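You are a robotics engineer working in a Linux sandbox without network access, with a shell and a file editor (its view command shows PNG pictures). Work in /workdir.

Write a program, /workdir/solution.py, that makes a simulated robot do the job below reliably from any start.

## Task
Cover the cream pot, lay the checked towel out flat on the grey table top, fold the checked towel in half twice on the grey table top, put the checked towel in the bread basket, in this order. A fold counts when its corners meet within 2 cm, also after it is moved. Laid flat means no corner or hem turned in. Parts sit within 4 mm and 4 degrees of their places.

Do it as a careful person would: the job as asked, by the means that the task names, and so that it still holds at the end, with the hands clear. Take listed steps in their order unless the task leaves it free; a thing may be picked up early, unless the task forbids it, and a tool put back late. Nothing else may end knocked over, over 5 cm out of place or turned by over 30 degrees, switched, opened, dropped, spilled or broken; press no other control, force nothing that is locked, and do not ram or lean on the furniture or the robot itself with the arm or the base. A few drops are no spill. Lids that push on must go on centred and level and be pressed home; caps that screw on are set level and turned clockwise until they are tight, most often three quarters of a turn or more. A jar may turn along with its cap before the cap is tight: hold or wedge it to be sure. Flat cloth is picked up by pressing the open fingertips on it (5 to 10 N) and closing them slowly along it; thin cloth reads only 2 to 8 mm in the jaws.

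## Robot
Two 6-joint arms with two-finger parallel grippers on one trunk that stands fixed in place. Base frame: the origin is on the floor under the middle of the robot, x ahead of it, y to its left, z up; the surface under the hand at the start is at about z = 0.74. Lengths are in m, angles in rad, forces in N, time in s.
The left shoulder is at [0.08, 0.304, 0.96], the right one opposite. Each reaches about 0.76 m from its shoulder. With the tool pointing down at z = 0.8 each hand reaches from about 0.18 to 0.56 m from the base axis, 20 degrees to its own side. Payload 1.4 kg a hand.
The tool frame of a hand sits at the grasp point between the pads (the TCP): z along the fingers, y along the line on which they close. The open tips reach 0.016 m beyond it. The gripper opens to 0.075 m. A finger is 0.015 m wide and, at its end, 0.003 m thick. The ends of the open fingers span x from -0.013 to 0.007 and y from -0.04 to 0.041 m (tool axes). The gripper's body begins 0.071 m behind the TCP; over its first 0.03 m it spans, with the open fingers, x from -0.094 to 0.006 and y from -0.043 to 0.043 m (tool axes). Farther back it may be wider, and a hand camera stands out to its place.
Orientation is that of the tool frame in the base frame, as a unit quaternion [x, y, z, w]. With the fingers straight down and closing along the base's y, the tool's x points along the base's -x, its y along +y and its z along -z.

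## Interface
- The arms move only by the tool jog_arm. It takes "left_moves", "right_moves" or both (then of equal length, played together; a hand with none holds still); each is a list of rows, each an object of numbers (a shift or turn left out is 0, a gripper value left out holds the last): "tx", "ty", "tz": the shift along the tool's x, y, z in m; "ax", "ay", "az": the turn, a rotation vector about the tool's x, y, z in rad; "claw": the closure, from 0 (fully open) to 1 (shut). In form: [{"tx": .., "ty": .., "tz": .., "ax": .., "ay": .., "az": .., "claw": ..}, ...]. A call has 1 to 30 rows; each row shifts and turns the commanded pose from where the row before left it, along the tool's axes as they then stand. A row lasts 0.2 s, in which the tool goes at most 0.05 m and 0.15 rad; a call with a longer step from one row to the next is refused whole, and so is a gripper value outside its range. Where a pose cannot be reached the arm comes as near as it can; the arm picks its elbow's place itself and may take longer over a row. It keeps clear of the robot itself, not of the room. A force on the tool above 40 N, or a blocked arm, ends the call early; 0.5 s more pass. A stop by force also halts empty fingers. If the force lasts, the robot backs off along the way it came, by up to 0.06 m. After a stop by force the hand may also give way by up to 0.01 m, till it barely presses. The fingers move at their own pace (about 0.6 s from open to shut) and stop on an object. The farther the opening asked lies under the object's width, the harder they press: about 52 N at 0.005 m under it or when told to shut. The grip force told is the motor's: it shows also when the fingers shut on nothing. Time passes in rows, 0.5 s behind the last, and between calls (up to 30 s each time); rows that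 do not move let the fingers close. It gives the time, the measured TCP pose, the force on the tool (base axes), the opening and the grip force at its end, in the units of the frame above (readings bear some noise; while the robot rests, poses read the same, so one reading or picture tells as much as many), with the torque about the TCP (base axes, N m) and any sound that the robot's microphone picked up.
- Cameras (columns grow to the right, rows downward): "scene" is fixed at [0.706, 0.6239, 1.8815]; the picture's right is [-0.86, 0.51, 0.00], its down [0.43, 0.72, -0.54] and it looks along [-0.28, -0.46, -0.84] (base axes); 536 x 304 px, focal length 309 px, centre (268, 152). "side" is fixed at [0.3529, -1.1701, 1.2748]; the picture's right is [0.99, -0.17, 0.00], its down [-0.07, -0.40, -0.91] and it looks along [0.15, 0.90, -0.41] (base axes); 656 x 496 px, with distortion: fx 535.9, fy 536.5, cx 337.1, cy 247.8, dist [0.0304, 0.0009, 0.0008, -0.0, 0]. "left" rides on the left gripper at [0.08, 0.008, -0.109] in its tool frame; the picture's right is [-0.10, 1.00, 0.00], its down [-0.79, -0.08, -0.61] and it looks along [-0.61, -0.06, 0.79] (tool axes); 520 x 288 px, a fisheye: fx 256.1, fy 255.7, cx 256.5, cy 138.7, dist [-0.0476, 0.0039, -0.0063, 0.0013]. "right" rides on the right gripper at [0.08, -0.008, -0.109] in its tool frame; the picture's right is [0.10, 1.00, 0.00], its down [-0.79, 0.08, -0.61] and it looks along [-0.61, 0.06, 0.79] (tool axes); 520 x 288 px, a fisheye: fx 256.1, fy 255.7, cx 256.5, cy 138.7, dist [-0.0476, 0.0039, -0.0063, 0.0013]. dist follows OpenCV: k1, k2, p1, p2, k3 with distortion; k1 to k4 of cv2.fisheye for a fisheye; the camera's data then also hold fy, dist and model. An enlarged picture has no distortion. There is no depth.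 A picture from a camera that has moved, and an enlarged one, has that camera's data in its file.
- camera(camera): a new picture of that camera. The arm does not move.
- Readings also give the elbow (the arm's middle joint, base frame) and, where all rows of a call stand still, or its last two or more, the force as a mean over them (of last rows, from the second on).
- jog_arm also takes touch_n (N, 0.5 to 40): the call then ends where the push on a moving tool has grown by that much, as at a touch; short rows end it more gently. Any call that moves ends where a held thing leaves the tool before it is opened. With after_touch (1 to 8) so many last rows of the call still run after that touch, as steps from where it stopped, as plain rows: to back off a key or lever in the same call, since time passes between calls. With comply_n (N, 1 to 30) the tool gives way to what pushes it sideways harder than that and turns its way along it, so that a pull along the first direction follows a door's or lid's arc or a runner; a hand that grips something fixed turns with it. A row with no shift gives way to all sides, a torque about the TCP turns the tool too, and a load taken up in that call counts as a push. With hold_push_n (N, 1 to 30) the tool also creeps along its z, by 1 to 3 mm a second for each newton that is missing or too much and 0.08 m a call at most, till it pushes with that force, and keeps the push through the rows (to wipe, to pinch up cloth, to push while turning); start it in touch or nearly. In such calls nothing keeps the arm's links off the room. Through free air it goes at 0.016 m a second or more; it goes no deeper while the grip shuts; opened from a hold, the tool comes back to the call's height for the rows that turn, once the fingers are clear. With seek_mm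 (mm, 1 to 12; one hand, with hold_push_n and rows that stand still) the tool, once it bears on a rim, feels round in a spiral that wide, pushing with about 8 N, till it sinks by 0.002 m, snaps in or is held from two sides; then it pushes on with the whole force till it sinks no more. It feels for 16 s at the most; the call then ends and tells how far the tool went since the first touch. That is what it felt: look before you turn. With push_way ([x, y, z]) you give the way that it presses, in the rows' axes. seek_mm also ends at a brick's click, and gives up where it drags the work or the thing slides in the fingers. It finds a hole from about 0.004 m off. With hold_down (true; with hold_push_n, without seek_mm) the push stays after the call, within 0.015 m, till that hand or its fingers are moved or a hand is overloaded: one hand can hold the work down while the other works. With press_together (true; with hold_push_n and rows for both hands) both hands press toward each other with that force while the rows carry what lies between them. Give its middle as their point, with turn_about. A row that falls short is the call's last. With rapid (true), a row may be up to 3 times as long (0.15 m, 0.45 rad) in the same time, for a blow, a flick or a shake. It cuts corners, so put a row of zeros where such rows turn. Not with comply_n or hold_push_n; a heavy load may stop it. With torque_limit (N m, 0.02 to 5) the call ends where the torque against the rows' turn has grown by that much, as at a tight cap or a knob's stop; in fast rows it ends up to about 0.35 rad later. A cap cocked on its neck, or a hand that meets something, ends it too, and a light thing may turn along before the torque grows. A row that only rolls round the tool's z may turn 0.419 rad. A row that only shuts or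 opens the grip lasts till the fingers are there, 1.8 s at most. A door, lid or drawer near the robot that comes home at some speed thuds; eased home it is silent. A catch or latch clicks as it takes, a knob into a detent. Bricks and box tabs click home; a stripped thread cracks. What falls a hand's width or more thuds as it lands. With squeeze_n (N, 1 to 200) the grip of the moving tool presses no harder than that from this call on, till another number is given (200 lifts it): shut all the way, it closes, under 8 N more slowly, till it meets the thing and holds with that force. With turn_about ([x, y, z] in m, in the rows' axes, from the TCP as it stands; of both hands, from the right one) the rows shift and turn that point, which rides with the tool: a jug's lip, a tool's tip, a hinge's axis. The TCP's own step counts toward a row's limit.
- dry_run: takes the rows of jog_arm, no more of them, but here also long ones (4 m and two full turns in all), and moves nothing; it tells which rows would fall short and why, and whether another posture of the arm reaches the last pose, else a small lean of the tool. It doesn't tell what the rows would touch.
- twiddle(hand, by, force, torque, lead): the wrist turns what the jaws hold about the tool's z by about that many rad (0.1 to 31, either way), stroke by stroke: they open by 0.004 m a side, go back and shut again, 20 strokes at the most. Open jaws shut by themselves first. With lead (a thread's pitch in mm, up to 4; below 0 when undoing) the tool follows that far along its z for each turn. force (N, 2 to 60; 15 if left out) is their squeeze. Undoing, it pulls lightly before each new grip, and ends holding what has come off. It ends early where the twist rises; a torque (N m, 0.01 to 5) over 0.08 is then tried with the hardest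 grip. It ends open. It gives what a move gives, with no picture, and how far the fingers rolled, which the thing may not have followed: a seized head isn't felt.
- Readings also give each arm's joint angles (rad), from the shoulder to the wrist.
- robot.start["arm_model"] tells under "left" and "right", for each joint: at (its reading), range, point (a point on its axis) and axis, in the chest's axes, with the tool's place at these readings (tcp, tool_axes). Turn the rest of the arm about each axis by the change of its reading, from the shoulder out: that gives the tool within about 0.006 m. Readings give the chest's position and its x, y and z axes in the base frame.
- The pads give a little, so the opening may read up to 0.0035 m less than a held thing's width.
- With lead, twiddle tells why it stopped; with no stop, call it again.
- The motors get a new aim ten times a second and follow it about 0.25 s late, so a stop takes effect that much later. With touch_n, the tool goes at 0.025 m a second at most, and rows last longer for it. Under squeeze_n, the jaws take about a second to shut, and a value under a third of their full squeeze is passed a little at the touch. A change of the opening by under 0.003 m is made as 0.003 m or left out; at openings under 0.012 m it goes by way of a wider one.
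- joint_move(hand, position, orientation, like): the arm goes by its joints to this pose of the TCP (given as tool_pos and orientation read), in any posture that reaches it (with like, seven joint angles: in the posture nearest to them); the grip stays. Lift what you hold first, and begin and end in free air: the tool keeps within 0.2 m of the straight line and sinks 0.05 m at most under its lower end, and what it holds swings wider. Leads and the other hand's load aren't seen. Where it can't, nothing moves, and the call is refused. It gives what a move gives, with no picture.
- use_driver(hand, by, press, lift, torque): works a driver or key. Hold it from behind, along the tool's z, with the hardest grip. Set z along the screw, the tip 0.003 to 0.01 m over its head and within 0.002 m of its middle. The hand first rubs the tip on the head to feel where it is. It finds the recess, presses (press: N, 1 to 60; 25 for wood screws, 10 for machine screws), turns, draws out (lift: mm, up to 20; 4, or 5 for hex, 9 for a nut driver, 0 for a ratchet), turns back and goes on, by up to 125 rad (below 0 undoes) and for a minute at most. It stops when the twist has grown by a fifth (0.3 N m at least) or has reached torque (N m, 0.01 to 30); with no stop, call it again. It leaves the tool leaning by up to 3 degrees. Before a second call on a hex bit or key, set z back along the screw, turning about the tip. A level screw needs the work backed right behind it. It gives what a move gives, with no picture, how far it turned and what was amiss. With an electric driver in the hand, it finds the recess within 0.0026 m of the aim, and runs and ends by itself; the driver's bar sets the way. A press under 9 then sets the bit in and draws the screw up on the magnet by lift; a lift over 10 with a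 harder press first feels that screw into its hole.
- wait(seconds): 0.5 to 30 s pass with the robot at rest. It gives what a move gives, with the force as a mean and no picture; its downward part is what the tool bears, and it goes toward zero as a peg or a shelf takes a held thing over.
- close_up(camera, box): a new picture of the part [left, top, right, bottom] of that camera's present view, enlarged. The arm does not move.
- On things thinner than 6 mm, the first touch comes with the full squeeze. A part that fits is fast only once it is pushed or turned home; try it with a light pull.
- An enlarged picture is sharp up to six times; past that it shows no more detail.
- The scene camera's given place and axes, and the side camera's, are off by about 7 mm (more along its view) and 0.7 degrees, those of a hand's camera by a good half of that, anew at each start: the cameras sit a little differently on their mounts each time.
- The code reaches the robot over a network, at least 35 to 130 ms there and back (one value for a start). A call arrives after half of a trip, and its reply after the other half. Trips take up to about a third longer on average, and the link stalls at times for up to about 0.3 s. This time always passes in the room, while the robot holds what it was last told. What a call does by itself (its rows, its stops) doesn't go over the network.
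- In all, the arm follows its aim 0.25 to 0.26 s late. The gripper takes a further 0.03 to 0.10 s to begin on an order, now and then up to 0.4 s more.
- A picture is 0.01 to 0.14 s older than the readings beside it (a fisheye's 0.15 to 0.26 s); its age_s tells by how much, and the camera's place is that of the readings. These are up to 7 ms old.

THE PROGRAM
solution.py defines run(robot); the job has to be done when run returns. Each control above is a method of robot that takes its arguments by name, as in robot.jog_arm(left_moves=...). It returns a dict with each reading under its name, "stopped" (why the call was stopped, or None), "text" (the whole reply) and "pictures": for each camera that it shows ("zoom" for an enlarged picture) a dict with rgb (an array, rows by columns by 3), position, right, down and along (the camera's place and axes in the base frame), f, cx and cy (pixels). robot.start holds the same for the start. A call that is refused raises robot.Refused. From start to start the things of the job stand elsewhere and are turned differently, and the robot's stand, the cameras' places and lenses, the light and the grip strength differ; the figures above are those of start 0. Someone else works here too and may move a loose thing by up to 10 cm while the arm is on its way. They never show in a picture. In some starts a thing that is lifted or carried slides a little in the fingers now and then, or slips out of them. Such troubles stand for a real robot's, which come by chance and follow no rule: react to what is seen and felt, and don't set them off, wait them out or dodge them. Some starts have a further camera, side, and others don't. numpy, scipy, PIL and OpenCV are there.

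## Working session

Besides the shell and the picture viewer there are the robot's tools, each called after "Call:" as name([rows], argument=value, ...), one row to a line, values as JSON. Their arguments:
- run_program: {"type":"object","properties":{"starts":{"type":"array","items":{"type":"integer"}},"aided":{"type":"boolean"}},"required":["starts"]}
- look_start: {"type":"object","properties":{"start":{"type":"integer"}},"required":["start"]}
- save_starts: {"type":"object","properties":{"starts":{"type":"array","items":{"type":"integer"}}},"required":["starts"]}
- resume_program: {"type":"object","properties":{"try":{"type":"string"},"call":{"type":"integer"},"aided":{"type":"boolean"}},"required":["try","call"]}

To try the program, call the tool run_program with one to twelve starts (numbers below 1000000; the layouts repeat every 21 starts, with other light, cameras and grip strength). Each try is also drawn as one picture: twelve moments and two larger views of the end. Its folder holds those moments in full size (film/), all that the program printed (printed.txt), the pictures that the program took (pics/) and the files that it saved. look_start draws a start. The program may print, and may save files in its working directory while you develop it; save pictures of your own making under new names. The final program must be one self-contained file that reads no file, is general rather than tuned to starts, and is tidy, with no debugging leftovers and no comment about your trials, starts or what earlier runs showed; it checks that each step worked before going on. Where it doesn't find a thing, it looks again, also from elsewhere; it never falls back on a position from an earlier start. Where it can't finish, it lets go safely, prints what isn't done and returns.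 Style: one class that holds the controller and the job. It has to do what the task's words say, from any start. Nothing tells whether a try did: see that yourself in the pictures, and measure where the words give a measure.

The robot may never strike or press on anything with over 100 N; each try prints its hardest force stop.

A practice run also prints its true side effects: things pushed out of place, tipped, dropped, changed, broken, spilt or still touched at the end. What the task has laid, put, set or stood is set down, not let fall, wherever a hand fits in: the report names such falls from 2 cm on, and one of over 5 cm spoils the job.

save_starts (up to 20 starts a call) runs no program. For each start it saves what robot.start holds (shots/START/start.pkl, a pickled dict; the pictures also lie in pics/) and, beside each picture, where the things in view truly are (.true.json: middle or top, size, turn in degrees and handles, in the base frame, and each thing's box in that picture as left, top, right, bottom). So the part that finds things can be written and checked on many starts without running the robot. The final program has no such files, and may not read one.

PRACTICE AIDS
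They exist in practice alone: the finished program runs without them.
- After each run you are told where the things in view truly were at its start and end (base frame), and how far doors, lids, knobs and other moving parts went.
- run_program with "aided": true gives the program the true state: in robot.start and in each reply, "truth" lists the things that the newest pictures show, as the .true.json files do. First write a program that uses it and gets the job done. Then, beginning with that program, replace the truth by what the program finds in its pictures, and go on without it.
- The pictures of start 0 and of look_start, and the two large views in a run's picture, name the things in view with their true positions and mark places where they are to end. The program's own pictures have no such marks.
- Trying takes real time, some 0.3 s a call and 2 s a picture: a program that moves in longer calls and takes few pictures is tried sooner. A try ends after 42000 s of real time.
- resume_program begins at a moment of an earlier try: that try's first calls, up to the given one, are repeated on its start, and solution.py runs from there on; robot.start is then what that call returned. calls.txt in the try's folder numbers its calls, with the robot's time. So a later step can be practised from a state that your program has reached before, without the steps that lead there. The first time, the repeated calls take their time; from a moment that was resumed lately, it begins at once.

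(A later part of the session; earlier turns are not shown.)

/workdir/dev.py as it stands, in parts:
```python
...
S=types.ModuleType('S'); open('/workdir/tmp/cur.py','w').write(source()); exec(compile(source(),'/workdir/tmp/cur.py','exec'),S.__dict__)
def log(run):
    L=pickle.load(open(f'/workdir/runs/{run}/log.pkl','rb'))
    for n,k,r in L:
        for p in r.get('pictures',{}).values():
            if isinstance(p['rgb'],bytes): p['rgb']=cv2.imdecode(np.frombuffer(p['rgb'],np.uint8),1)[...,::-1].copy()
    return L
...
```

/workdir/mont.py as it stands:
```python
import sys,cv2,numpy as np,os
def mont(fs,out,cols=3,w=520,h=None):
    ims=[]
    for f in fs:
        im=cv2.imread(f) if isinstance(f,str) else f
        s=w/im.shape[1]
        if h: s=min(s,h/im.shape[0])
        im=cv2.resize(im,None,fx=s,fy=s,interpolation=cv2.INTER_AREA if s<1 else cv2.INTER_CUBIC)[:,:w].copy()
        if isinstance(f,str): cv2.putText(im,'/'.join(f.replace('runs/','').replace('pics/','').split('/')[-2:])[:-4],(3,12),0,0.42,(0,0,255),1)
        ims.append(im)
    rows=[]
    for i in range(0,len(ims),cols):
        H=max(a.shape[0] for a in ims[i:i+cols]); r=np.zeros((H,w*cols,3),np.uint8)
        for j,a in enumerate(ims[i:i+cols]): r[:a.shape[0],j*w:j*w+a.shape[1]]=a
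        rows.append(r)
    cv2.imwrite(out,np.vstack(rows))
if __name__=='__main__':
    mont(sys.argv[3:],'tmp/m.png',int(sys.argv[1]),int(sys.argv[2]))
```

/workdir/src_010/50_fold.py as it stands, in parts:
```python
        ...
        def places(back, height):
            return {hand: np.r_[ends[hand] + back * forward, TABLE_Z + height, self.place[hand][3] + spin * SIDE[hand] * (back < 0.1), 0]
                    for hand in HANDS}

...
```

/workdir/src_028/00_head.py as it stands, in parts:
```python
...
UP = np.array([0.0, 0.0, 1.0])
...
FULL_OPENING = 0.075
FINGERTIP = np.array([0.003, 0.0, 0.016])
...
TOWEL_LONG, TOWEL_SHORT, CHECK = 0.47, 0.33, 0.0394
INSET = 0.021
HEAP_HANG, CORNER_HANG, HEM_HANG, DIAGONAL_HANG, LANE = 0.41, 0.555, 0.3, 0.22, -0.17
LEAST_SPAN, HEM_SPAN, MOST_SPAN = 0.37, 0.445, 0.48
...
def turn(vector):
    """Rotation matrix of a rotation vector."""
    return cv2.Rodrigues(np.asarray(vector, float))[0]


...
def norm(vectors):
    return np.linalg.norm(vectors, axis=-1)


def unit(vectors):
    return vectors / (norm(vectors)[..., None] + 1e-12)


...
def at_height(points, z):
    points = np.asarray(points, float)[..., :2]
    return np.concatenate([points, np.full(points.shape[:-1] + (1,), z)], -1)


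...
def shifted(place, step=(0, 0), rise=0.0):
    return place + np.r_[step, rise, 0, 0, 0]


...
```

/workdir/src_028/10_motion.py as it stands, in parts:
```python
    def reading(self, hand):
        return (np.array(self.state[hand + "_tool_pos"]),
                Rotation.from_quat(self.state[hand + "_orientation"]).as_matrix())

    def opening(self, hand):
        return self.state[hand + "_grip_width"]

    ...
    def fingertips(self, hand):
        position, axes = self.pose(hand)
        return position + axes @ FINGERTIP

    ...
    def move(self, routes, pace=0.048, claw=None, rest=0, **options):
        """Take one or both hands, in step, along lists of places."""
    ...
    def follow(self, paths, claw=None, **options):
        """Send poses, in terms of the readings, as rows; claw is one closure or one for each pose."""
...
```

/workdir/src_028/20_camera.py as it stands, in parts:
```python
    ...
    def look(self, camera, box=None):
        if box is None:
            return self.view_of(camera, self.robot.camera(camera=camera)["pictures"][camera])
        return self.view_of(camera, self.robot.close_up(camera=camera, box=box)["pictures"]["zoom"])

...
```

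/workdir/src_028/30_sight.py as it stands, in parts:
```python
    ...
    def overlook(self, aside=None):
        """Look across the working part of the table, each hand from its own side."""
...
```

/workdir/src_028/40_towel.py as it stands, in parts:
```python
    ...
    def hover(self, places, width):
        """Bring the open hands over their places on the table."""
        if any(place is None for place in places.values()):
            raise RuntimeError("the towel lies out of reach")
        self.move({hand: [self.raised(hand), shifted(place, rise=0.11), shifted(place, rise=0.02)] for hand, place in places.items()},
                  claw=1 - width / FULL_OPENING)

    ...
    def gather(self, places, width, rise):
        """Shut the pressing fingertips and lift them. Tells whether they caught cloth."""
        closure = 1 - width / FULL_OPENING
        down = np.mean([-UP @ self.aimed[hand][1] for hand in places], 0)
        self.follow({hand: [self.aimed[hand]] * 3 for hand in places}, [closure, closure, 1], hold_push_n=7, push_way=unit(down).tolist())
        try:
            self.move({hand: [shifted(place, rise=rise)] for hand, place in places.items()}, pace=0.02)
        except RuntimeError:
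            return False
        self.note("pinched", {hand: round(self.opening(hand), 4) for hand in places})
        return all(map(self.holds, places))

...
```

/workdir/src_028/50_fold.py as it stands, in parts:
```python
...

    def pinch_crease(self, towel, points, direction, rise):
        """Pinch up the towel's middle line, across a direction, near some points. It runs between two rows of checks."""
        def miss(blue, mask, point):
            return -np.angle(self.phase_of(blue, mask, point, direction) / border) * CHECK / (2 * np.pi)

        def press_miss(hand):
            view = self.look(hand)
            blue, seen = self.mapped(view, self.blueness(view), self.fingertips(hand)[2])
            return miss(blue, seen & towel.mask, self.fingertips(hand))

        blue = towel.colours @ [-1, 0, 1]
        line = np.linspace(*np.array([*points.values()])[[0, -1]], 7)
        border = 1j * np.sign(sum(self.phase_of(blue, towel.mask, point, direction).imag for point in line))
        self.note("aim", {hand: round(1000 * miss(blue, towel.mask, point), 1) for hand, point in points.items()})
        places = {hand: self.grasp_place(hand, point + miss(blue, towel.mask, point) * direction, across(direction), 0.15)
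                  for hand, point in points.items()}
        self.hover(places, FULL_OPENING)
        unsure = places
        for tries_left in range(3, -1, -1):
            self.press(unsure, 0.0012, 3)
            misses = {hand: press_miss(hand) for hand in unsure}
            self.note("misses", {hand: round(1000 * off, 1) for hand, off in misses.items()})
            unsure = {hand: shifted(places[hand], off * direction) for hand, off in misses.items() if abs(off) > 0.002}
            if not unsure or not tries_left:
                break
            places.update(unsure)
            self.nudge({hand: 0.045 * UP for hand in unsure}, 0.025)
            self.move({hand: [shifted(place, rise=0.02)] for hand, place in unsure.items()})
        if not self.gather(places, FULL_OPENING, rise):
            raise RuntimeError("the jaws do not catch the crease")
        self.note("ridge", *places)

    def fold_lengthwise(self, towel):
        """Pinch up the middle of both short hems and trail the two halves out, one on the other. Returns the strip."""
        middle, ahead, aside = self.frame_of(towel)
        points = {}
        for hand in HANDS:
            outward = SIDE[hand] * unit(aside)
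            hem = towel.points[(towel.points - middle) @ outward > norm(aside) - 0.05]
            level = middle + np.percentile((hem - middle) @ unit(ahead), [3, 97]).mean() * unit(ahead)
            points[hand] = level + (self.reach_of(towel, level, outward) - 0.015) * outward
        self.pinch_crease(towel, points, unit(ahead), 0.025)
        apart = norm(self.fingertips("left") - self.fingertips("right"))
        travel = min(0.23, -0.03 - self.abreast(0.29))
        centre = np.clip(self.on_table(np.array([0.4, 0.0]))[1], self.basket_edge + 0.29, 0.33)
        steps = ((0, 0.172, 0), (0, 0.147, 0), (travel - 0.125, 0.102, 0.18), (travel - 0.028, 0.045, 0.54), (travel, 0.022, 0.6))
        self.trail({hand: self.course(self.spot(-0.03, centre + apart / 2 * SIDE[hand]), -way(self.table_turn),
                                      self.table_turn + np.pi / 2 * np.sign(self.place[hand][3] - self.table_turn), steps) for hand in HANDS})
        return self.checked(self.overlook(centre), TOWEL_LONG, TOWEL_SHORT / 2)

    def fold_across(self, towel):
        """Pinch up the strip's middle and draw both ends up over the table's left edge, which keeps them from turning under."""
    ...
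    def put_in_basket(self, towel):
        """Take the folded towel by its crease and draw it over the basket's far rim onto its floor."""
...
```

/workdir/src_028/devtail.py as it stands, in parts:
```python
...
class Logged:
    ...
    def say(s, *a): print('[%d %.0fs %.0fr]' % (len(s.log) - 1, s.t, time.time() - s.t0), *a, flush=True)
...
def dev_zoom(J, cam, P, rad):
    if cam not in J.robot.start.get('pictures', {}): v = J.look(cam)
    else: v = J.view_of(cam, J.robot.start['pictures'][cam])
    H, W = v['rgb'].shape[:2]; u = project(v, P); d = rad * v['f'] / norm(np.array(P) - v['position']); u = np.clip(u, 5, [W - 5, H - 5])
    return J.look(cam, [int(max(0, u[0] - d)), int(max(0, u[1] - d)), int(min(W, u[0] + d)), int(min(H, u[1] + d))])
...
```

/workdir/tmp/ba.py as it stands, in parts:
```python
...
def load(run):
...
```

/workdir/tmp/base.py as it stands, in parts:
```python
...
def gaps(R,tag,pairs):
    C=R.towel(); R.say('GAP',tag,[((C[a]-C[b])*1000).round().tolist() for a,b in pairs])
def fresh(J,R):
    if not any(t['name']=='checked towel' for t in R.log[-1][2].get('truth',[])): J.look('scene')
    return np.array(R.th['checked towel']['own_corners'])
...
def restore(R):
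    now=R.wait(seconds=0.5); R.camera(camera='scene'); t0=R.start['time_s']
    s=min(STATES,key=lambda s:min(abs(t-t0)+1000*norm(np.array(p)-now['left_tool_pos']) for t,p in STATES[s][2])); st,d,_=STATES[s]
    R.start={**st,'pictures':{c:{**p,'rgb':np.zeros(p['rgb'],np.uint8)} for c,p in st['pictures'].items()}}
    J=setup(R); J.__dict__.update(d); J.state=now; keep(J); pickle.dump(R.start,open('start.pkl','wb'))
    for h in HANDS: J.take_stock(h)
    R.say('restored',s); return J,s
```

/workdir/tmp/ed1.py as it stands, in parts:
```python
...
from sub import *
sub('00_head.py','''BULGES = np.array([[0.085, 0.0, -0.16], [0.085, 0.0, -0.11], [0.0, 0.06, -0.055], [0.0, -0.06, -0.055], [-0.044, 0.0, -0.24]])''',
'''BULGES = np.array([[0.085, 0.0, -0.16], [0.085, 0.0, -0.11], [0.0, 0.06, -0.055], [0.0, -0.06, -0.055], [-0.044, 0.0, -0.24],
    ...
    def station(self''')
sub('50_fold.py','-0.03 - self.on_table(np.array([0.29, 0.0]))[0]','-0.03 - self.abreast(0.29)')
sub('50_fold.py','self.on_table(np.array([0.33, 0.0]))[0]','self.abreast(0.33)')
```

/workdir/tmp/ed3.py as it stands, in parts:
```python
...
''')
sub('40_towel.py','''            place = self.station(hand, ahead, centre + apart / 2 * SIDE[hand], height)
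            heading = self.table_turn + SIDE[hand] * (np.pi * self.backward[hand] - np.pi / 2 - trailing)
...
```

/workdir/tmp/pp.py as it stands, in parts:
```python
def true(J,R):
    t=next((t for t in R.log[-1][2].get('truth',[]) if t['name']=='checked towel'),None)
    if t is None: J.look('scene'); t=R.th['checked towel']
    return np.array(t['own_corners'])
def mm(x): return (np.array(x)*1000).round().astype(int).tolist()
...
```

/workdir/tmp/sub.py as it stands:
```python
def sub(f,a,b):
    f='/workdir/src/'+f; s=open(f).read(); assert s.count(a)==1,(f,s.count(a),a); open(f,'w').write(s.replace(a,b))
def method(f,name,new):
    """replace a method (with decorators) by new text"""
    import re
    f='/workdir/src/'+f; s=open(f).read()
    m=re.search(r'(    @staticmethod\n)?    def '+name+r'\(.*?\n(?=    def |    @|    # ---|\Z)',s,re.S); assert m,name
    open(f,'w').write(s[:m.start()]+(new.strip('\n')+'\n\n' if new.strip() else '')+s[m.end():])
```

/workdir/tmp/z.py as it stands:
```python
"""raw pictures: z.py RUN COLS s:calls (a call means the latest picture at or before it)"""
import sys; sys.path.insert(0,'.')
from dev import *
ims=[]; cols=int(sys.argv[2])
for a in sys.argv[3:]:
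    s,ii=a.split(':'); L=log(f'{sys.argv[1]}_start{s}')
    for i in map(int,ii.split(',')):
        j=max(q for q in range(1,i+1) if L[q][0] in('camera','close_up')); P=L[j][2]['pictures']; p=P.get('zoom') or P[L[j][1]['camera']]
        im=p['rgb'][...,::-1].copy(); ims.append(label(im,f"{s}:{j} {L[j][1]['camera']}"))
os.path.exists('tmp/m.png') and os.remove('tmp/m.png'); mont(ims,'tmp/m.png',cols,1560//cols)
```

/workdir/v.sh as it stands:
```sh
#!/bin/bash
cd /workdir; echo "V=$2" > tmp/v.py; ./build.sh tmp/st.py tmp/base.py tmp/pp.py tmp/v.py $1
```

```bash
cd /workdir && cat > tmp/ed.py <<'E'
import sys; sys.path.insert(0,'tmp')
from sub import *
sub('00_head.py',"INSET = 0.021\n","INSET, CREASE_OPENING = 0.021, 0.05\n")
method('40_towel.py','gather','''
    def bear(self, paths, claw=None):
        """Follow poses while the fingertips press on the table with a steady force."""
        down = np.mean([-UP @ path[0][1] for path in paths.values()], 0)
        self.follow(paths, claw, hold_push_n=9, push_way=unit(down).tolist())

    def unevenness(self, hand):
        """Which fingertip bears the load, from -1 to 1 along the line on which they close."""
        force, torque = (np.array(self.state[hand + key]) @ self.reading(hand)[1] for key in ("_force", "_ft_torque"))
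        return np.clip((torque[0] + FINGERTIP[2] * force[1]) / min(force[2], -3) / (self.opening(hand) / 2 + 0.002), -1, 1)

    def level(self, hands):
        """Roll the pressing hands till both fingertips bear."""
        rolls = dict.fromkeys(hands, 0.0)
        for _ in range(4):
            paths = {}
            for hand, roll in rolls.items():
                position, axes = self.aimed[hand]
                rolled = axes @ turn([roll, 0, 0])
                paths[hand] = [(position + (axes - rolled) @ FINGERTIP, rolled)] * 2
            self.bear(paths)
            rolls = {hand: -0.016 * self.unevenness(hand) for hand in hands}
            if max(map(abs, rolls.values())) < 0.007:
                return

    def gather(self, places, width, rise):
        """Shut the pressing fingertips slowly and lift them. Tells whether they caught cloth."""
        self.bear({hand: [self.aimed[hand]] * 5 for hand in places}, 1 - np.array([1, 0.8, 0.55, 0.3, 0]) * width / FULL_OPENING)
        try:
            self.move({hand: [shifted(place, rise=rise)] for hand, place in places.items()}, pace=0.02)
        except RuntimeError:
            return False
        self.note("pinched", {hand: round(self.opening(hand), 4) for hand in places})
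        return all(map(self.holds, places))
''')
sub('50_fold.py','''        self.hover(places, FULL_OPENING)
        unsure''','''        self.hover(places, CREASE_OPENING)
        unsure''')
sub('50_fold.py',"if abs(off) > 0.002}","if abs(off) > 0.003}")
sub('50_fold.py',"        if not self.gather(places, FULL_OPENING, rise):","        self.level(places)\n        if not self.gather(places, CREASE_OPENING, rise):")
E
python3 tmp/ed.py; cat > tmp/g3.py <<'E'
def pairs(C): return [mm(C[a]-C[b]) for a,b in ((0,3),(1,2),(0,1),(2,3))]
def watch(J,R):
    base=J.note
    def note(*a):
        if a[0]=='folded':
            towel=a[1]; C=fresh(J,R); R.say('FOLDED',round(towel.area,3),(a[2]*1000).round(1),'GAP',pairs(C))
            dev_zoom(J,'scene',at_height(towel.points.mean(0),.75),.27 if towel.area>.4 else .17); return
        if a[0]=='ridge':
            for h in a[1:]: J.look(h)
            R.say('RIDGE',[round(J.opening(h),4) for h in a[1:]],[J.fingertips(h) for h in a[1:]]); R.towel(); return
        if a[0]=='shot2' and a[1]=='lifted': return
        base(*a)
    J.note=note
def stepwise(J,R,steps):
    def gather(places,width,rise):
        C0=true(J,R)
        for x in steps:
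            J.bear({h:[J.aimed[h]] for h in places},1-x/FULL_OPENING)
            R.say('step',[(round(J.opening(h)*1000,1),J.state[h+'_force'],round(J.unevenness(h),2)) for h in places],mm((true(J,R)-C0)[:,:2]))
            for h in places: J.look(h,[170,50,350,150])
        J.move({h:[shifted(p,rise=rise)] for h,p in places.items()},pace=.02); return all(map(J.holds,places))
    J.gather=gather
def experiment(R):
    J,s=restore(R); watch(J,R)
    t=J.fold_lengthwise(J.overlook()); R.say('STRIP')
    stepwise(J,R,[.043,.036,.029,.022,.014,0])
    t=J.fold_across(t); J.put_in_basket(t)
E
./v.sh tmp/g3.py "dict()"
```

```text
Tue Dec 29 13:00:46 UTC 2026
```

Call:
resume_program(try="028_start96", call=170, aided=true)

```text
start 96: the program ran to its end; ended at 331 s after 63 calls; force stops 0; side effects: br towel is still touched; picture: runs/031_start96/film.png
truly, at the start (base frame, m): sour cream lid middle [0.605, 0.341, 0.767], turned -136.0 degrees; checked towel middle [0.402, 0.345, 0.763], its own corners [[0.329, 0.272, 0.741], [0.31, 0.407, 0.745], [0.363, 0.37, 0.787], [0.438, 0.247, 0.776]], 21% lying open; grey table top top [0.535, -0.075, 0.74], turned -90.0 degrees; basket top [0.373, -0.435, 0.745], turned -82.0 degrees; serving board middle [0.585, 0.28, 0.744], turned -90.0 degrees; sour cream pot middle [0.585, 0.23, 0.775], turned -90.0 degrees
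truly, at the end (base frame, m): sour cream lid middle [0.584, 0.228, 0.814], turned -149.0 degrees; checked towel middle [0.369, 0.002, 0.743], its own corners [[0.44, -0.229, 0.747], [0.443, 0.226, 0.742], [0.445, 0.225, 0.745], [0.445, -0.217, 0.743]], 47% lying open; grey table top top [0.535, -0.075, 0.74], turned -90.0 degrees; basket top [0.373, -0.435, 0.745], turned -82.0 degrees; bread basket middle [0.373, -0.435, 0.762], turned -82.0 degrees; sour cream pot middle [0.585, 0.23, 0.775], turned -90.0 degrees; serving board middle [0.585, 0.28, 0.744], turned -90.0 degrees; kefir jar lid middle [0.42, -0.732, 0.747], turned 90.0 degrees
and): the held thing left the tool; the commanded pose is now the measured one)
```

```bash
cd /workdir; cat runs/031*/out.txt
```

```text
[2 262s 4r] restored 028_start96
[8 266s 22r] aim {'left': np.float64(0.2), 'right': np.float64(1.5)}
[15 277s 61r] misses {'left': np.float64(-6.0), 'right': np.float64(-1.9)}
[22 283s 120r] misses {'left': np.float64(2.1)}
[28 290s 194r] pinched {'left': 0.0026, 'right': 0.0022}
[30 290s 199r] RIDGE [0.0026, 0.0022] [array([0.351, 0.412, 0.756]), array([ 0.349, -0.033,  0.744])]
[30 290s 199r]  towel [[0.208, -0.046, 0.741], [0.215, 0.429, 0.741], [0.51, 0.43, 0.741], [0.502, -0.047, 0.741]] 0.91 0.77
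[32 295s 251r] shot2 hangs
[33 295s 253r]  towel [[0.493, -0.237, 0.772], [0.501, 0.238, 0.766], [0.509, 0.241, 0.766], [0.494, -0.231, 0.771]] 0.12 0.938
[34 299s 291r] shot2 down
[35 299s 293r]  towel [[0.44, -0.236, 0.746], [0.448, 0.24, 0.742], [0.45, 0.244, 0.743], [0.445, -0.233, 0.746]] 0.49 0.776
[36 300s 303r] setting left right
[36 300s 303r] left [0.29  0.223 0.762]
[36 300s 303r] right [ 0.291 -0.22   0.763]
[44 311s 353r] FOLDED 0.53 [15. 12.] GAP [[-4, -3, 1], [-2, -4, -2], [-3, -475, 5], [1, 476, -2]]
[45 311s 355r] STRIP
[46 315s 363r] aim {'left': np.float64(-1.7)}
[52 323s 390r] misses {'left': np.float64(1.5)}
[55 326s 441r] step [(43.2, [-0.1, 0.5, 8.1], np.float64(0.44))] [[0, 3], [0, -5], [0, -5], [0, 3]]
[57 328s 464r] step [(33.9, [-1.6, 1.3, 9.4], np.float64(0.29))] [[0, 4], [0, -7], [0, -7], [0, 4]]
[59 329s 476r] step [(27.5, [-1.9, 1.5, 9.4], np.float64(0.21))] [[0, 5], [0, -9], [0, -10], [0, 8]]
[61 330s 491r] step [(20.8, [0.9, 0.1, 9.2], np.float64(0.95))] [[0, 6], [0, -11], [-1, -13], [-1, 11]]
[63 331s 507r] !! stopped: stopped in row 1 (left hand): the held thing left the tool; the commanded pose is now the measured one
Traceback (most recent call last):
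  File "solution.py", line 1473, in run
    try: experiment(R)
         ~~~~~~~~~~^^^
  File "solution.py", line 1567, in experiment
    t=J.fold_across(t); J.put_in_basket(t)
  File "solution.py", line 1333, in fold_across
    self.pinch_crease(towel, {"left": middle}, unit(aside), 0.03)
    ~~~~~~~~~~~~~~~~~^^^^^^^^^^^^^^^^^^^^^^^^^^^^^^^^^^^^^^^^^^^^
  File "solution.py", line 1306, in pinch_crease
    if not self.gather(places, CREASE_OPENING, rise):
           ~~~~~~~~~~~^^^^^^^^^^^^^^^^^^^^^^^^^^^^^^
  File "solution.py", line 1558, in gather
    J.bear({h:[J.aimed[h]] for h in places},1-x/FULL_OPENING)
    ~~~~~~^^^^^^^^^^^^^^^^^^^^^^^^^^^^^^^^^^^^^^^^^^^^^^^^^^^
  File "solution.py", line 956, in bear
    self.follow(paths, claw, hold_push_n=9, push_way=unit(down).tolist())
    ~~~~~~~~~~~^^^^^^^^^^^^^^^^^^^^^^^^^^^^^^^^^^^^^^^^^^^^^^^^^^^^^^^^^^
  File "solution.py", line 307, in follow
    raise RuntimeError(f"a move fell short ({self.state['stopped'] or 'out of reach'})")
RuntimeError: a move fell short (stopped in row 1 (left hand): the held thing left the tool; the commanded pose is now the measured one)
[63 331s 507r] end
```

```bash
cd /workdir && export OMP_NUM_THREADS=1 && python3 tmp/z.py 031 4 96:29,30,33,35,45,52,56,58,60,62
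```

```text
(no output)
```

View /workdir/tmp/m.png

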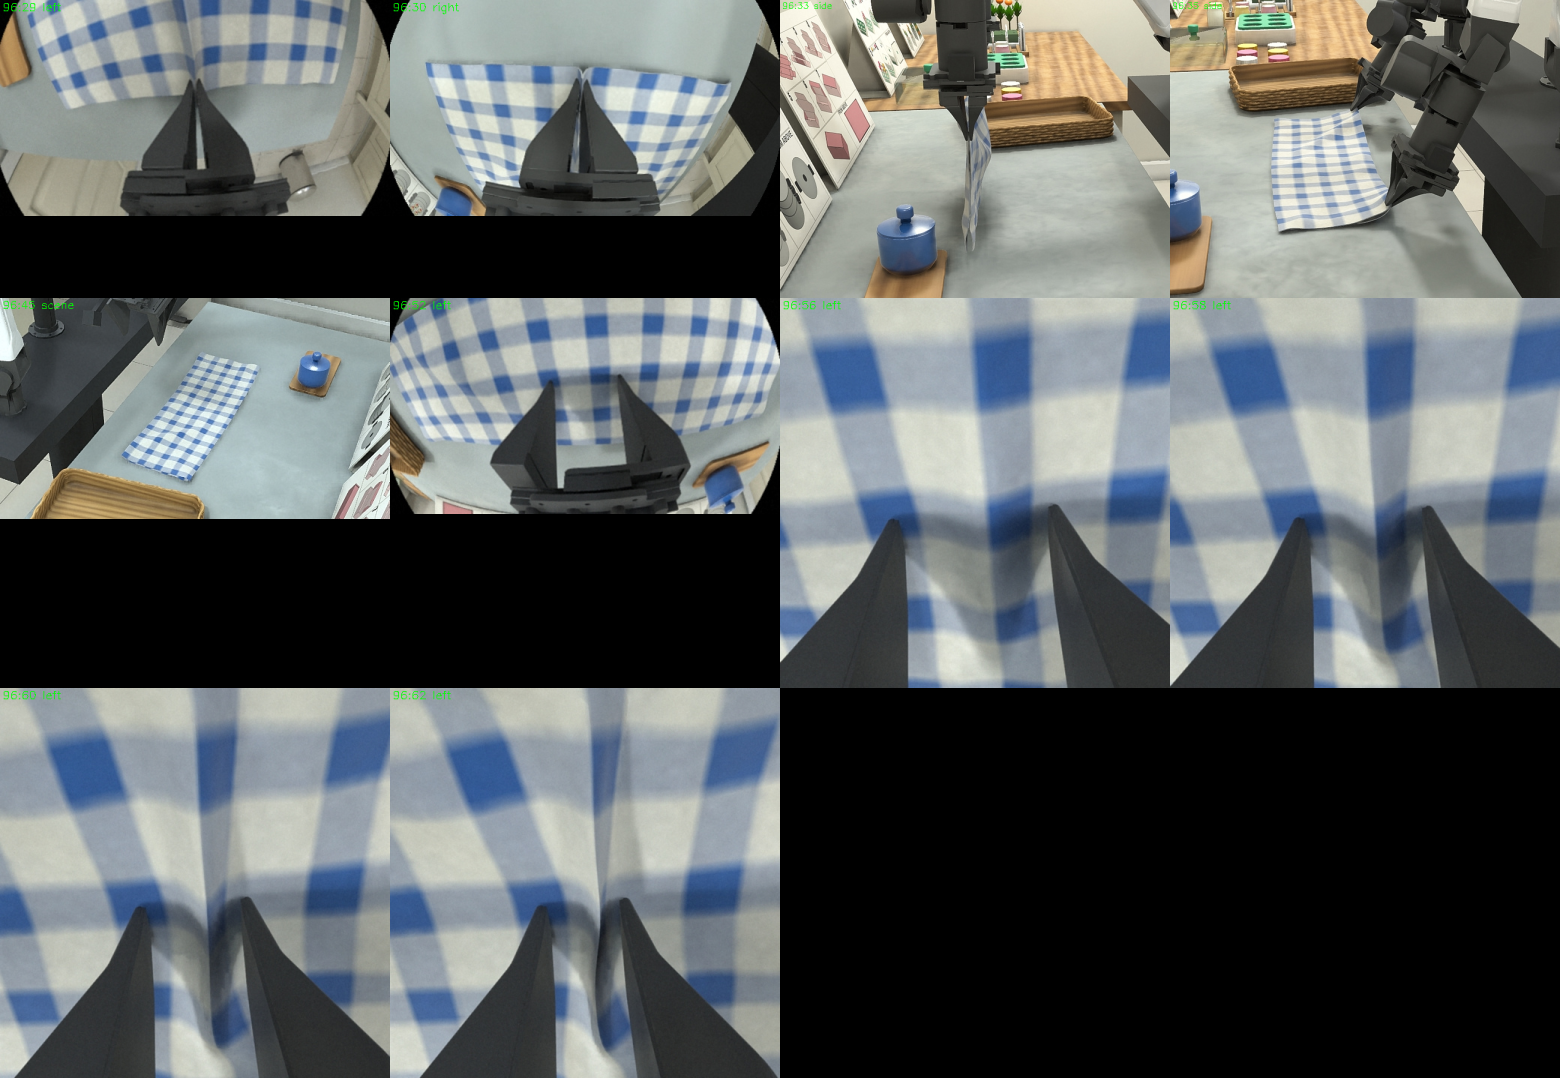

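```bash
cd /workdir && cat > tmp/ed.py <<'E'
import sys; sys.path.insert(0,'tmp')
from sub import *
sub('40_towel.py','''        self.bear({hand: [self.aimed[hand]] * 5 for hand in places}, 1 - np.array([1, 0.8, 0.55, 0.3, 0]) * width / FULL_OPENING)
        try:
''','''        try:
            self.bear({hand: [self.aimed[hand]] * 5 for hand in places}, 1 - np.array([1, 0.8, 0.6, 0.4, 0]) * width / FULL_OPENING)
        except RuntimeError:
            self.bear({hand: [self.aimed[hand]] for hand in places}, 1)
        try:
''')
E
python3 tmp/ed.py; sed -i 's/^    stepwise(J,R,\[.043.*$/    pass/' tmp/g3.py; tail -5 runs/031_start96/calls.txt; ./v.sh tmp/g3.py "dict()"
```

```text
229 328.9 s jog_arm
230 329.0 s close_up
231 329.9 s jog_arm
232 330.0 s close_up
233 331.0 s jog_arm
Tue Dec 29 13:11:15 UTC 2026
```

Call:
resume_program(try="028_start96", call=170, aided=true)

```text
start 96: the program ran to its end; ended at 370 s after 70 calls; force stops 0; side effects: none; picture: runs/032_start96/film.png
truly, at the start (base frame, m): sour cream lid middle [0.605, 0.341, 0.767], turned -136.0 degrees; checked towel middle [0.402, 0.345, 0.763], its own corners [[0.329, 0.272, 0.741], [0.31, 0.407, 0.745], [0.363, 0.37, 0.787], [0.438, 0.247, 0.776]], 21% lying open; grey table top top [0.535, -0.075, 0.74], turned -90.0 degrees; basket top [0.373, -0.435, 0.745], turned -82.0 degrees; serving board middle [0.585, 0.28, 0.744], turned -90.0 degrees; sour cream pot middle [0.585, 0.23, 0.775], turned -90.0 degrees
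truly, at the end (base frame, m): sour cream lid middle [0.584, 0.228, 0.814], turned -149.0 degrees; checked towel middle [0.334, 0.226, 0.748], its own corners [[0.254, 0.395, 0.741], [0.232, 0.368, 0.751], [0.403, 0.299, 0.747], [0.413, 0.3, 0.743]], 27% lying open; grey table top top [0.535, -0.075, 0.74], turned -90.0 degrees; basket top [0.373, -0.435, 0.745], turned -82.0 degrees; sour cream pot middle [0.585, 0.23, 0.775], turned -90.0 degrees; serving board middle [0.585, 0.28, 0.744], turned -90.0 degrees
ers of the fold do not meet")
RuntimeError: the corners of the fold do not meet
```

```bash
cd /workdir; cat runs/032*/out.txt
```

```text
[2 262s 3r] restored 028_start96
[8 266s 19r] aim {'left': np.float64(0.2), 'right': np.float64(1.5)}
[15 277s 60r] misses {'left': np.float64(-6.5), 'right': np.float64(-1.9)}
[22 283s 125r] misses {'left': np.float64(2.3)}
[28 305s 361r] pinched {'left': 0.0026, 'right': 0.0022}
[30 305s 365r] RIDGE [0.0026, 0.0022] [array([0.352, 0.414, 0.755]), array([ 0.351, -0.031,  0.747])]
[30 305s 365r]  towel [[0.209, -0.045, 0.741], [0.216, 0.429, 0.741], [0.511, 0.431, 0.741], [0.504, -0.046, 0.741]] 0.91 0.769
[32 310s 426r] shot2 hangs
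[33 310s 428r]  towel [[0.501, -0.236, 0.773], [0.494, 0.238, 0.767], [0.508, 0.242, 0.767], [0.502, -0.231, 0.771]] 0.13 0.938
[34 313s 477r] shot2 down
[35 313s 479r]  towel [[0.436, -0.238, 0.746], [0.45, 0.238, 0.741], [0.452, 0.242, 0.743], [0.441, -0.234, 0.746]] 0.49 0.779
[36 314s 491r] setting left right
[36 314s 491r] left [0.288 0.223 0.76 ]
[36 314s 491r] right [ 0.289 -0.22   0.765]
[44 325s 531r] FOLDED 0.53 [16.1 12.1] GAP [[-5, -4, 1], [-1, -4, -2], [-8, -475, 5], [4, 475, -2]]
[45 325s 533r] STRIP
[46 329s 542r] aim {'left': np.float64(-0.6)}
[50 335s 565r] misses {'left': np.float64(-1.8)}
[53 344s 722r] pinched {'left': 0.0022}
[54 344s 724r] RIDGE [0.0022] [array([0.361, 0.004, 0.75 ])]
[54 344s 724r]  towel [[0.436, -0.23, 0.747], [0.443, 0.227, 0.741], [0.444, 0.224, 0.746], [0.441, -0.22, 0.744]] 0.47 0.773
[56 352s 799r] shot2 hangs
[57 352s 801r]  towel [[0.333, 0.468, 0.746], [0.268, 0.607, 0.673], [0.391, 0.607, 0.766], [0.398, 0.562, 0.765]] 0.12 1.007
[59 360s 894r] shot2 down
[60 360s 895r]  towel [[0.254, 0.396, 0.741], [0.232, 0.368, 0.75], [0.403, 0.3, 0.747], [0.413, 0.301, 0.743]] 0.27 0.78
[61 361s 906r] setting left
[61 361s 906r] left [0.334 0.079 0.762]
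[69 369s 948r] FOLDED 0.277 [ 20.7 135.2] GAP [[-159, 95, -2], [-171, 69, 4], [22, 27, -10], [-10, -1, 4]]
Traceback (most recent call last):
  File "solution.py", line 1476, in run
    try: experiment(R)
         ~~~~~~~~~~^^^
  File "solution.py", line 1570, in experiment
    t=J.fold_across(t); J.put_in_basket(t)
  File "solution.py", line 1341, in fold_across
    return self.checked(self.overlook(TABLE_HALF[1] - travel + 0.08), TOWEL_LONG / 2, TOWEL_SHORT / 2)
           ~~~~~~~~~~~~^^^^^^^^^^^^^^^^^^^^^^^^^^^^^^^^^^^^^^^^^^^^^^^^^^^^^^^^^^^^^^^^^^^^^^^^^^^^^^^
  File "solution.py", line 1349, in checked
    raise RuntimeError("the corners of the fold do not meet")
RuntimeError: the corners of the fold do not meet
[70 369s 950r] end
```

```bash
cd /workdir && export OMP_NUM_THREADS=1 && python3 - <<'E'
from dev import *
for run,rg in (('032_start96',list(range(22,29))+list(range(47,57))),('031_start96',range(52,64))):
  L=log(run)
  for i in rg:
    n,k,r=L[i]
    if n=='jog_arm':
        t=next((t for t in r.get('truth',[]) if t['name']=='checked towel'),None)
        print(i,r['time_s'],len(k.get('left_moves',[])),k.get('hold_push_n'),r['left_tool_pos'],r['left_force'],r['left_ft_torque'],r['left_grip_width'],r['left_grip_force'],r['stopped'],t and (np.array(t['own_corners'])[:,1]*1000).round(), t and t['top_z'])
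E
python3 tmp/z.py 032 3 96:50,54,57
```

```text
23 284.5 2 9 [0.3594, 0.4183, 0.7572] [-0.1, 0.3, 9.7] [0.03, 0.28, 0.0] 0.0499 0.0 None [-41. 433. 424. -41.] 0.749
24 285.5 2 9 [0.3595, 0.4179, 0.7571] [-1.2, -1.1, 8.0] [-0.01, 0.19, 0.01] 0.0499 0.1 None [-41. 433. 424. -41.] 0.749
25 286.4 2 9 [0.3599, 0.4175, 0.7563] [-1.8, -1.0, 8.8] [0.03, 0.21, 0.0] 0.0499 0.0 None [-41. 433. 424. -41.] 0.749
26 287.4 2 9 [0.3602, 0.4176, 0.7561] [-1.6, -0.5, 10.3] [0.03, 0.18, 0.01] 0.0499 0.2 None [-41. 433. 424. -41.] 0.749
27 303.7 5 9 [0.3621, 0.4172, 0.7562] [-1.5, 0.2, 10.5] [0.04, 0.02, -0.01] 0.0026 20.9 None [-45. 431. 430. -47.] 0.758
28 304.7 2 None [0.3582, 0.4155, 0.7708] [2.3, -0.8, -1.2] [-0.04, 0.0, 0.0] 0.0026 20.4 None [-45. 429. 431. -46.] 0.769
47 332.7 15 None [0.3779, -0.0024, 0.7841] [-0.1, 1.1, 1.2] [0.06, 0.06, 0.0] 0.0496 0.1 None [-237.  238.  242. -233.] 0.754
48 333.7 2 None [0.3741, -0.0031, 0.7777] [0.3, 0.8, -0.1] [0.03, -0.01, -0.02] 0.0496 0.2 None [-237.  238.  242. -233.] 0.754
49 334.8 3 None [0.3722, -0.0027, 0.7603] [2.7, -0.5, 9.1] [-0.07, -0.02, -0.01] 0.0496 0.0 None [-237.  238.  242. -233.] 0.754
51 335.9 2 9 [0.3721, -0.0027, 0.7602] [1.4, 0.6, 8.3] [-0.04, 0.03, -0.01] 0.0496 0.1 None [-237.  238.  242. -233.] 0.754
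52 342.9 5 9 [0.3719, -0.004, 0.7595] [-0.6, 0.4, 10.3] [0.08, 0.04, 0.01] 0.0022 26.5 None [-230.  225.  222. -221.] 0.768
53 344.0 3 None [0.3689, -0.0007, 0.7682] [-1.3, 1.1, 0.0] [-0.03, 0.02, -0.01] 0.0022 26.5 None [-230.  227.  224. -220.] 0.773
55 346.2 8 None [0.3691, 0.0044, 1.0004] [1.3, -0.6, -0.9] [-0.02, -0.02, 0.01] 0.0022 26.4 None [-117.  114.   18.  -21.] 0.998
56 351.6 24 None [0.3385, 0.5748, 1.0097] [-2.8, -1.7, -1.2] [-0.06, -0.03, 0.0] 0.0022 26.5 None [468. 609. 603. 559.] 1.007
53 323.8 2 9 [0.3767, -0.0036, 0.7602] [1.3, -0.6, 6.3] [0.15, 0.02, 0.0] 0.0499 0.1 None [-235.  240.  244. -232.] 0.754
54 325.0 2 9 [0.3767, -0.0036, 0.76] [-0.8, 1.5, 6.3] [0.06, 0.03, 0.0] 0.0499 0.1 None [-235.  240.  244. -232.] 0.754
55 326.4 1 9 [0.376, -0.005, 0.76] [-0.1, 0.5, 8.1] [0.09, 0.03, 0.0] 0.0432 0.0 None [-232.  235.  239. -229.] 0.751
57 327.9 1 9 [0.376, -0.0051, 0.7598] [-1.6, 1.3, 9.4] [0.07, 0.04, -0.03] 0.0339 2.0 None [-231.  233.  237. -228.] 0.758
59 328.9 1 9 [0.3759, -0.0047, 0.7597] [-1.9, 1.5, 9.4] [0.05, -0.01, -0.03] 0.0275 2.5 None [-230.  231.  234. -224.] 0.762
61 329.9 1 9 [0.376, -0.0048, 0.7597] [0.9, 0.1, 9.2] [0.11, 0.08, 0.03] 0.0208 3.0 None [-229.  229.  231. -221.] 0.764
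63 331.0 1 9 [0.3755, -0.0041, 0.7614] [0.5, -0.2, 0.7] [0.04, 0.02, 0.0] 0.0128 0.1 stopped in row 1 (left hand): the held thing left the tool; the commanded pose is now the measured one [-229.  226.  225. -217.] 0.77
```

View /workdir/tmp/m.png

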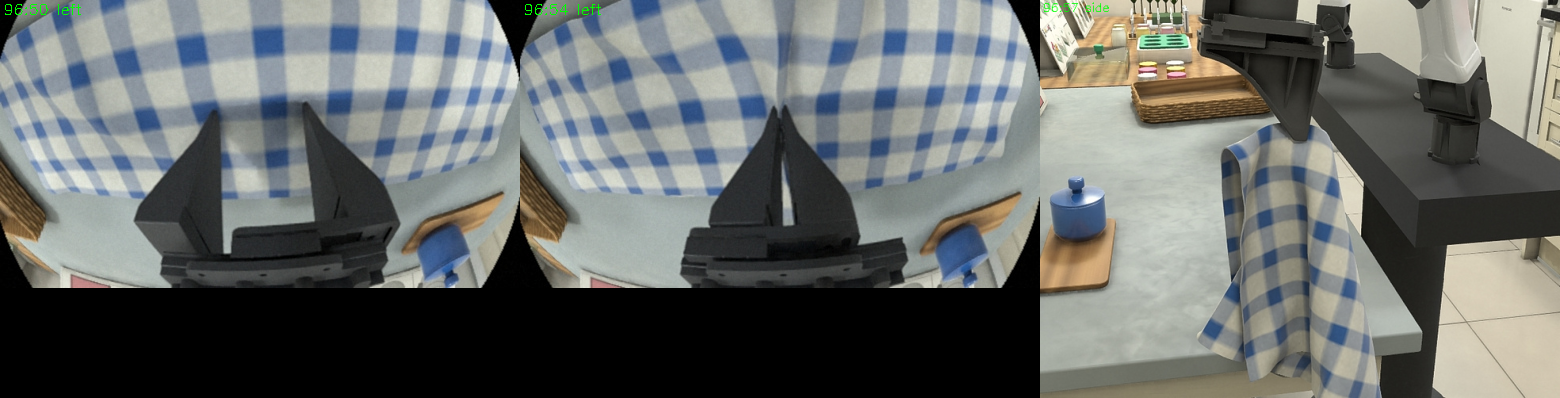

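```bash
cd /workdir && export OMP_NUM_THREADS=1 && cat > tmp/a5.py <<'E'
import sys; sys.path.insert(0,'.')
from dev import *
tw=lambda r:next((t for t in r.get('truth',[]) if t['name']=='checked towel'),None)
for f in sorted(glob.glob('runs/0[1-3]*/log.pkl')):
    L=pickle.load(open(f,'rb')); last=None
    for i,(n,k,r) in enumerate(L):
        t=tw(r)
        if n=='jog_arm' and 'hold_push_n' in k and last and t and .4<last['lies_open']<.56:
            C=np.array(last['own_corners']); d=S.norm(C-np.roll(C,1,0))
            if np.sort(d)[1]<.07 and np.sort(d)[2]>.42:
                for h in S.HANDS:
                    if h+'_moves' in k:
                        p=next(q[2] for q in L[i-1::-1] if 'left_tool_pos' in q[2]); nx=[q[2][h+'_grip_width'] for q in L[i:i+5] if q[0]=='jog_arm']
                        print(f[5:-8],i,h[0],k['hold_push_n'],'w',p[h+'_grip_width'],nx,'at',np.round(r[h+'_tool_pos'][:2],3),'x',C[:,0],'dy',((np.array(t['own_corners'])-C)[:,1]*1000).round(),'z',((C[:,2]-.74)*1000).round())
        if t: last=t
E
python3 tmp/a5.py
```

```text
015_start4 269 r 10 w 0.0749 [0.0038, 0.0038, 0.0498, 0.0745] at [ 0.285 -0.042] x [0.425 0.438 0.433 0.435] dy [-12.  10.  13.  -9.] z [2. 1. 1. 3.]
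015_start4 277 r 10 w 0.0745 [0.0034, 0.0034, 0.0034] at [ 0.352 -0.041] x [0.392 0.407 0.399 0.403] dy [-32.  32.  35. -28.] z [2. 1. 1. 3.]
015_start7 152 r 7 w 0.0747 [0.0068, 0.0066, 0.0503, 0.075] at [ 0.308 -0.002] x [0.456 0.447 0.451 0.454] dy [ 11. -15. -16.  13.] z [2. 1. 3. 6.]
015_start7 160 r 7 w 0.075 [0.0052, 0.0034, 0.0034] at [ 0.373 -0.001] x [0.425 0.414 0.417 0.424] dy [ 27. -24. -36.  30.] z [2. 1. 2. 6.]
016_start43 230 r 7 w 0.0749 [0.0032, 0.0032, 0.0032] at [0.384 0.004] x [0.465 0.446 0.452 0.469] dy [ 34. -29. -34.  35.] z [1. 4. 5. 4.]
017_start7 14 l 7 w 0.0749 [0.0031, 0.0031, 0.0031] at [ 0.383 -0.038] x [0.456 0.447 0.451 0.454] dy [ 26. -38. -39.  27.] z [2. 1. 3. 6.]
018_start7 14 l 7 w 0.075 [0.0038, 0.0038, 0.0038] at [ 0.373 -0.003] x [0.456 0.447 0.451 0.454] dy [ 33. -36. -37.  33.] z [2. 1. 3. 6.]
024_start69 229 l 7 w 0.0749 [0.0031, 0.0027, 0.0027] at [0.391 0.058] x [0.443 0.449 0.468 0.471] dy [ 22. -29. -37.  32.] z [1. 1. 3. 1.]
025_start64 103 r 7 w 0.052 [0.0025, 0.0025, 0.0025, 0.0025] at [ 0.413 -0.186] x [0.429 0.398 0.381 0.378] dy [  2. -10. -10.   5.] z [6. 1. 7. 2.]
028_start86 353 l 7 w 0.0749 [0.0062, 0.0062, 0.0062, 0.0062] at [ 0.444 -0.017] x [0.516 0.536 0.492 0.492] dy [ 27. -25. -20.  23.] z [9. 3. 6. 1.]
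028_start89 293 l 7 w 0.0749 [0.0046, 0.0028, 0.0028, 0.0028] at [ 0.393 -0.006] x [0.443 0.417 0.473 0.485] dy [-28.  18.  27. -41.] z [ 6.  1. 10.  1.]
028_start90 394 l 7 w 0.075 [0.0103, 0.0082, 0.0082, 0.008] at [0.403 0.048] x [0.448 0.447 0.449 0.49 ] dy [-23.  23.  26. -37.] z [1. 1. 6. 1.]
031_start96 53 l 9 w 0.0499 [0.0499, 0.0499, 0.0432, 0.0339] at [ 0.377 -0.004] x [0.441 0.444 0.446 0.445] dy [0. 0. 0. 0.] z [7. 2. 4. 6.]
031_start96 54 l 9 w 0.0499 [0.0499, 0.0432, 0.0339] at [ 0.377 -0.004] x [0.441 0.444 0.446 0.445] dy [0. 0. 0. 0.] z [7. 2. 4. 6.]
031_start96 55 l 9 w 0.0499 [0.0432, 0.0339, 0.0275] at [ 0.376 -0.005] x [0.441 0.444 0.446 0.445] dy [ 3. -5. -5.  3.] z [7. 2. 4. 6.]
031_start96 57 l 9 w 0.0432 [0.0339, 0.0275, 0.0208] at [ 0.376 -0.005] x [0.441 0.444 0.446 0.445] dy [ 1. -2. -2.  1.] z [7. 2. 5. 6.]
031_start96 59 l 9 w 0.0339 [0.0275, 0.0208, 0.0128] at [ 0.376 -0.005] x [0.441 0.444 0.446 0.445] dy [ 1. -2. -3.  4.] z [7. 2. 5. 6.]
031_start96 61 l 9 w 0.0275 [0.0208, 0.0128] at [ 0.376 -0.005] x [0.441 0.444 0.446 0.445] dy [ 1. -2. -3.  3.] z [7. 2. 5. 4.]
031_start96 63 l 9 w 0.0208 [0.0128] at [ 0.376 -0.004] x [0.441 0.444 0.445 0.444] dy [ 0. -3. -6.  4.] z [7. 2. 5. 3.]
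032_start96 51 l 9 w 0.0496 [0.0496, 0.0022, 0.0022, 0.0022] at [ 0.372 -0.003] x [0.437 0.445 0.446 0.442] dy [0. 0. 0. 0.] z [7. 2. 4. 6.]
032_start96 52 l 9 w 0.0496 [0.0022, 0.0022, 0.0022, 0.0022] at [ 0.372 -0.004] x [0.437 0.445 0.446 0.442] dy [  7. -13. -20.  12.] z [7. 2. 4. 6.]
```

```bash
cd /workdir && cat > tmp/ed.py <<'E'
import sys; sys.path.insert(0,'tmp')
from sub import *
sub('00_head.py',"INSET, CREASE_OPENING = 0.021, 0.05\n","INSET = 0.021\n")
sub('40_towel.py','''        try:
            self.bear({hand: [self.aimed[hand]] * 5 for hand in places}, 1 - np.array([1, 0.8, 0.6, 0.4, 0]) * width / FULL_OPENING)
        except RuntimeError:
            self.bear({hand: [self.aimed[hand]] for hand in places}, 1)
        try:
''','''        closure = 1 - width / FULL_OPENING
        try:
            self.bear({hand: [self.aimed[hand]] * 3 for hand in places}, [closure, closure, 1])
''')
sub('40_towel.py','Shut the pressing fingertips slowly and','Shut the pressing fingertips and')
sub('40_towel.py','hold_push_n=9','hold_push_n=8')
sub('50_fold.py','self.hover(places, CREASE_OPENING)','self.hover(places, width)')
sub('50_fold.py','self.gather(places, CREASE_OPENING, rise)','self.gather(places, width, 0.03)')
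sub('50_fold.py','points, direction, rise):','points, direction, width):')
sub('50_fold.py','unit(ahead), 0.025)','unit(ahead), 0.05)')
sub('50_fold.py','unit(aside), 0.03)','unit(aside), FULL_OPENING)')
E
python3 tmp/ed.py
./v.sh tmp/g3.py "dict()"
```

```text
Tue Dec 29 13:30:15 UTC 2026
```

Call:
resume_program(try="028_start96", call=170, aided=true)

```text
start 96: the program ran to its end; ended at 410 s after 104 calls; force stops 0; side effects: none; picture: runs/033_start96/film.png
truly, at the start (base frame, m): sour cream lid middle [0.605, 0.341, 0.767], turned -136.0 degrees; checked towel middle [0.402, 0.345, 0.763], its own corners [[0.329, 0.272, 0.741], [0.31, 0.407, 0.745], [0.363, 0.37, 0.787], [0.438, 0.247, 0.776]], 21% lying open; grey table top top [0.535, -0.075, 0.74], turned -90.0 degrees; basket top [0.373, -0.435, 0.745], turned -82.0 degrees; serving board middle [0.585, 0.28, 0.744], turned -90.0 degrees; sour cream pot middle [0.585, 0.23, 0.775], turned -90.0 degrees
truly, at the end (base frame, m): sour cream lid middle [0.584, 0.228, 0.814], turned -149.0 degrees; checked towel middle [0.373, -0.441, 0.749], its own corners [[0.516, -0.465, 0.752], [0.492, -0.513, 0.746], [0.498, -0.506, 0.748], [0.5, -0.487, 0.748]], 28% lying open; grey table top top [0.535, -0.075, 0.74], turned -90.0 degrees; basket top [0.373, -0.435, 0.745], turned -82.0 degrees; bread basket middle [0.373, -0.435, 0.762], turned -82.0 degrees; kefir jar lid middle [0.42, -0.732, 0.747], turned 90.0 degrees; kefir jar lid middle [0.502, -0.732, 0.747], turned 90.0 degrees; serving board middle [0.585, 0.28, 0.744], turned -90.0 degrees; sour cream pot middle [0.585, 0.23, 0.775], turned -90.0 degrees; kefir jar lid middle [0.42, -0.81, 0.747], turned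 90.0 degrees
```

```bash
cd /workdir; cat runs/033*/out.txt
```

```text
[2 262s 4r] restored 028_start96
[8 266s 20r] aim {'left': np.float64(2.5), 'right': np.float64(1.4)}
[15 277s 56r] misses {'left': np.float64(-7.0), 'right': np.float64(-1.2)}
[20 281s 91r] misses {'left': np.float64(6.1)}
[26 286s 140r] misses {'left': np.float64(-6.5)}
[31 290s 176r] misses {'left': np.float64(5.0)}
[37 301s 282r] pinched {'left': 0.0029, 'right': 0.0029}
[39 301s 286r] RIDGE [0.0029, 0.0029] [array([0.348, 0.412, 0.764]), array([ 0.348, -0.034,  0.753])]
[39 301s 286r]  towel [[0.208, -0.044, 0.741], [0.215, 0.43, 0.741], [0.505, 0.431, 0.741], [0.504, -0.046, 0.741]] 0.9 0.779
[41 305s 330r] shot2 hangs
[42 305s 332r]  towel [[0.491, -0.235, 0.772], [0.496, 0.239, 0.767], [0.502, 0.243, 0.766], [0.493, -0.231, 0.771]] 0.13 0.938
[43 309s 370r] shot2 down
[44 309s 373r]  towel [[0.439, -0.234, 0.745], [0.448, 0.239, 0.741], [0.452, 0.242, 0.742], [0.445, -0.232, 0.745]] 0.48 0.777
[45 310s 384r] setting left right
[45 310s 384r] left [0.292 0.225 0.762]
[45 310s 384r] right [ 0.289 -0.222  0.761]
[53 321s 432r] FOLDED 0.525 [13.5  9.3] GAP [[-4, -2, 1], [-3, -3, -1], [-6, -473, 5], [5, 474, -3]]
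[54 321s 434r] STRIP
[55 325s 443r] aim {'left': np.float64(-1.6)}
[59 331s 463r] misses {'left': np.float64(-2.7)}
[62 339s 548r] pinched {'left': 0.0038}
[63 339s 549r] RIDGE [0.0038] [array([0.358, 0.006, 0.755])]
[63 339s 549r]  towel [[0.437, -0.205, 0.746], [0.443, 0.208, 0.741], [0.445, 0.211, 0.743], [0.442, -0.2, 0.744]] 0.43 0.786
[65 346s 626r] shot2 hangs
[66 346s 629r]  towel [[0.395, 0.574, 0.764], [0.429, 0.57, 0.795], [0.43, 0.581, 0.792], [0.415, 0.57, 0.788]] 0.06 1.026
[68 355s 733r] shot2 down
[69 355s 735r]  towel [[0.401, 0.302, 0.742], [0.434, 0.276, 0.741], [0.433, 0.28, 0.743], [0.419, 0.283, 0.742]] 0.25 0.791
[70 356s 746r] setting left
[70 356s 746r] left [0.335 0.08  0.762]
[78 364s 788r] FOLDED 0.274 [21. 21.] GAP [[-18, 20, 0], [1, -3, -3], [-33, 26, 1], [14, -3, 2]]
[87 378s 827r] basket [ 0.369 -0.44   0.149] True
[87 378s 827r]   ERR [-4.    -4.916  0.545]
[92 388s 881r] scooped 0.0032
[95 398s 1004r] shot2 hangs
[96 398s 1007r]  towel [[0.553, -0.454, 0.793], [0.531, -0.479, 0.823], [0.551, -0.478, 0.818], [0.529, -0.46, 0.807]] 0.06 1.05
[97 403s 1114r] shot2 down
[98 403s 1117r]  towel [[0.521, -0.465, 0.752], [0.497, -0.512, 0.746], [0.505, -0.504, 0.749], [0.504, -0.487, 0.748]] 0.25 0.813
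[99 404s 1143r] setting right
[99 404s 1143r] right [ 0.301 -0.451  0.769]
[103 409s 1196r] FOLDED 0.295 [26.5 32.9] GAP [[16, 22, 4], [-6, -7, -2], [24, 48, 6], [-2, -19, 0]]
[104 409s 1198r] in basket -0.009029804208327274
[104 409s 1198r] end
```

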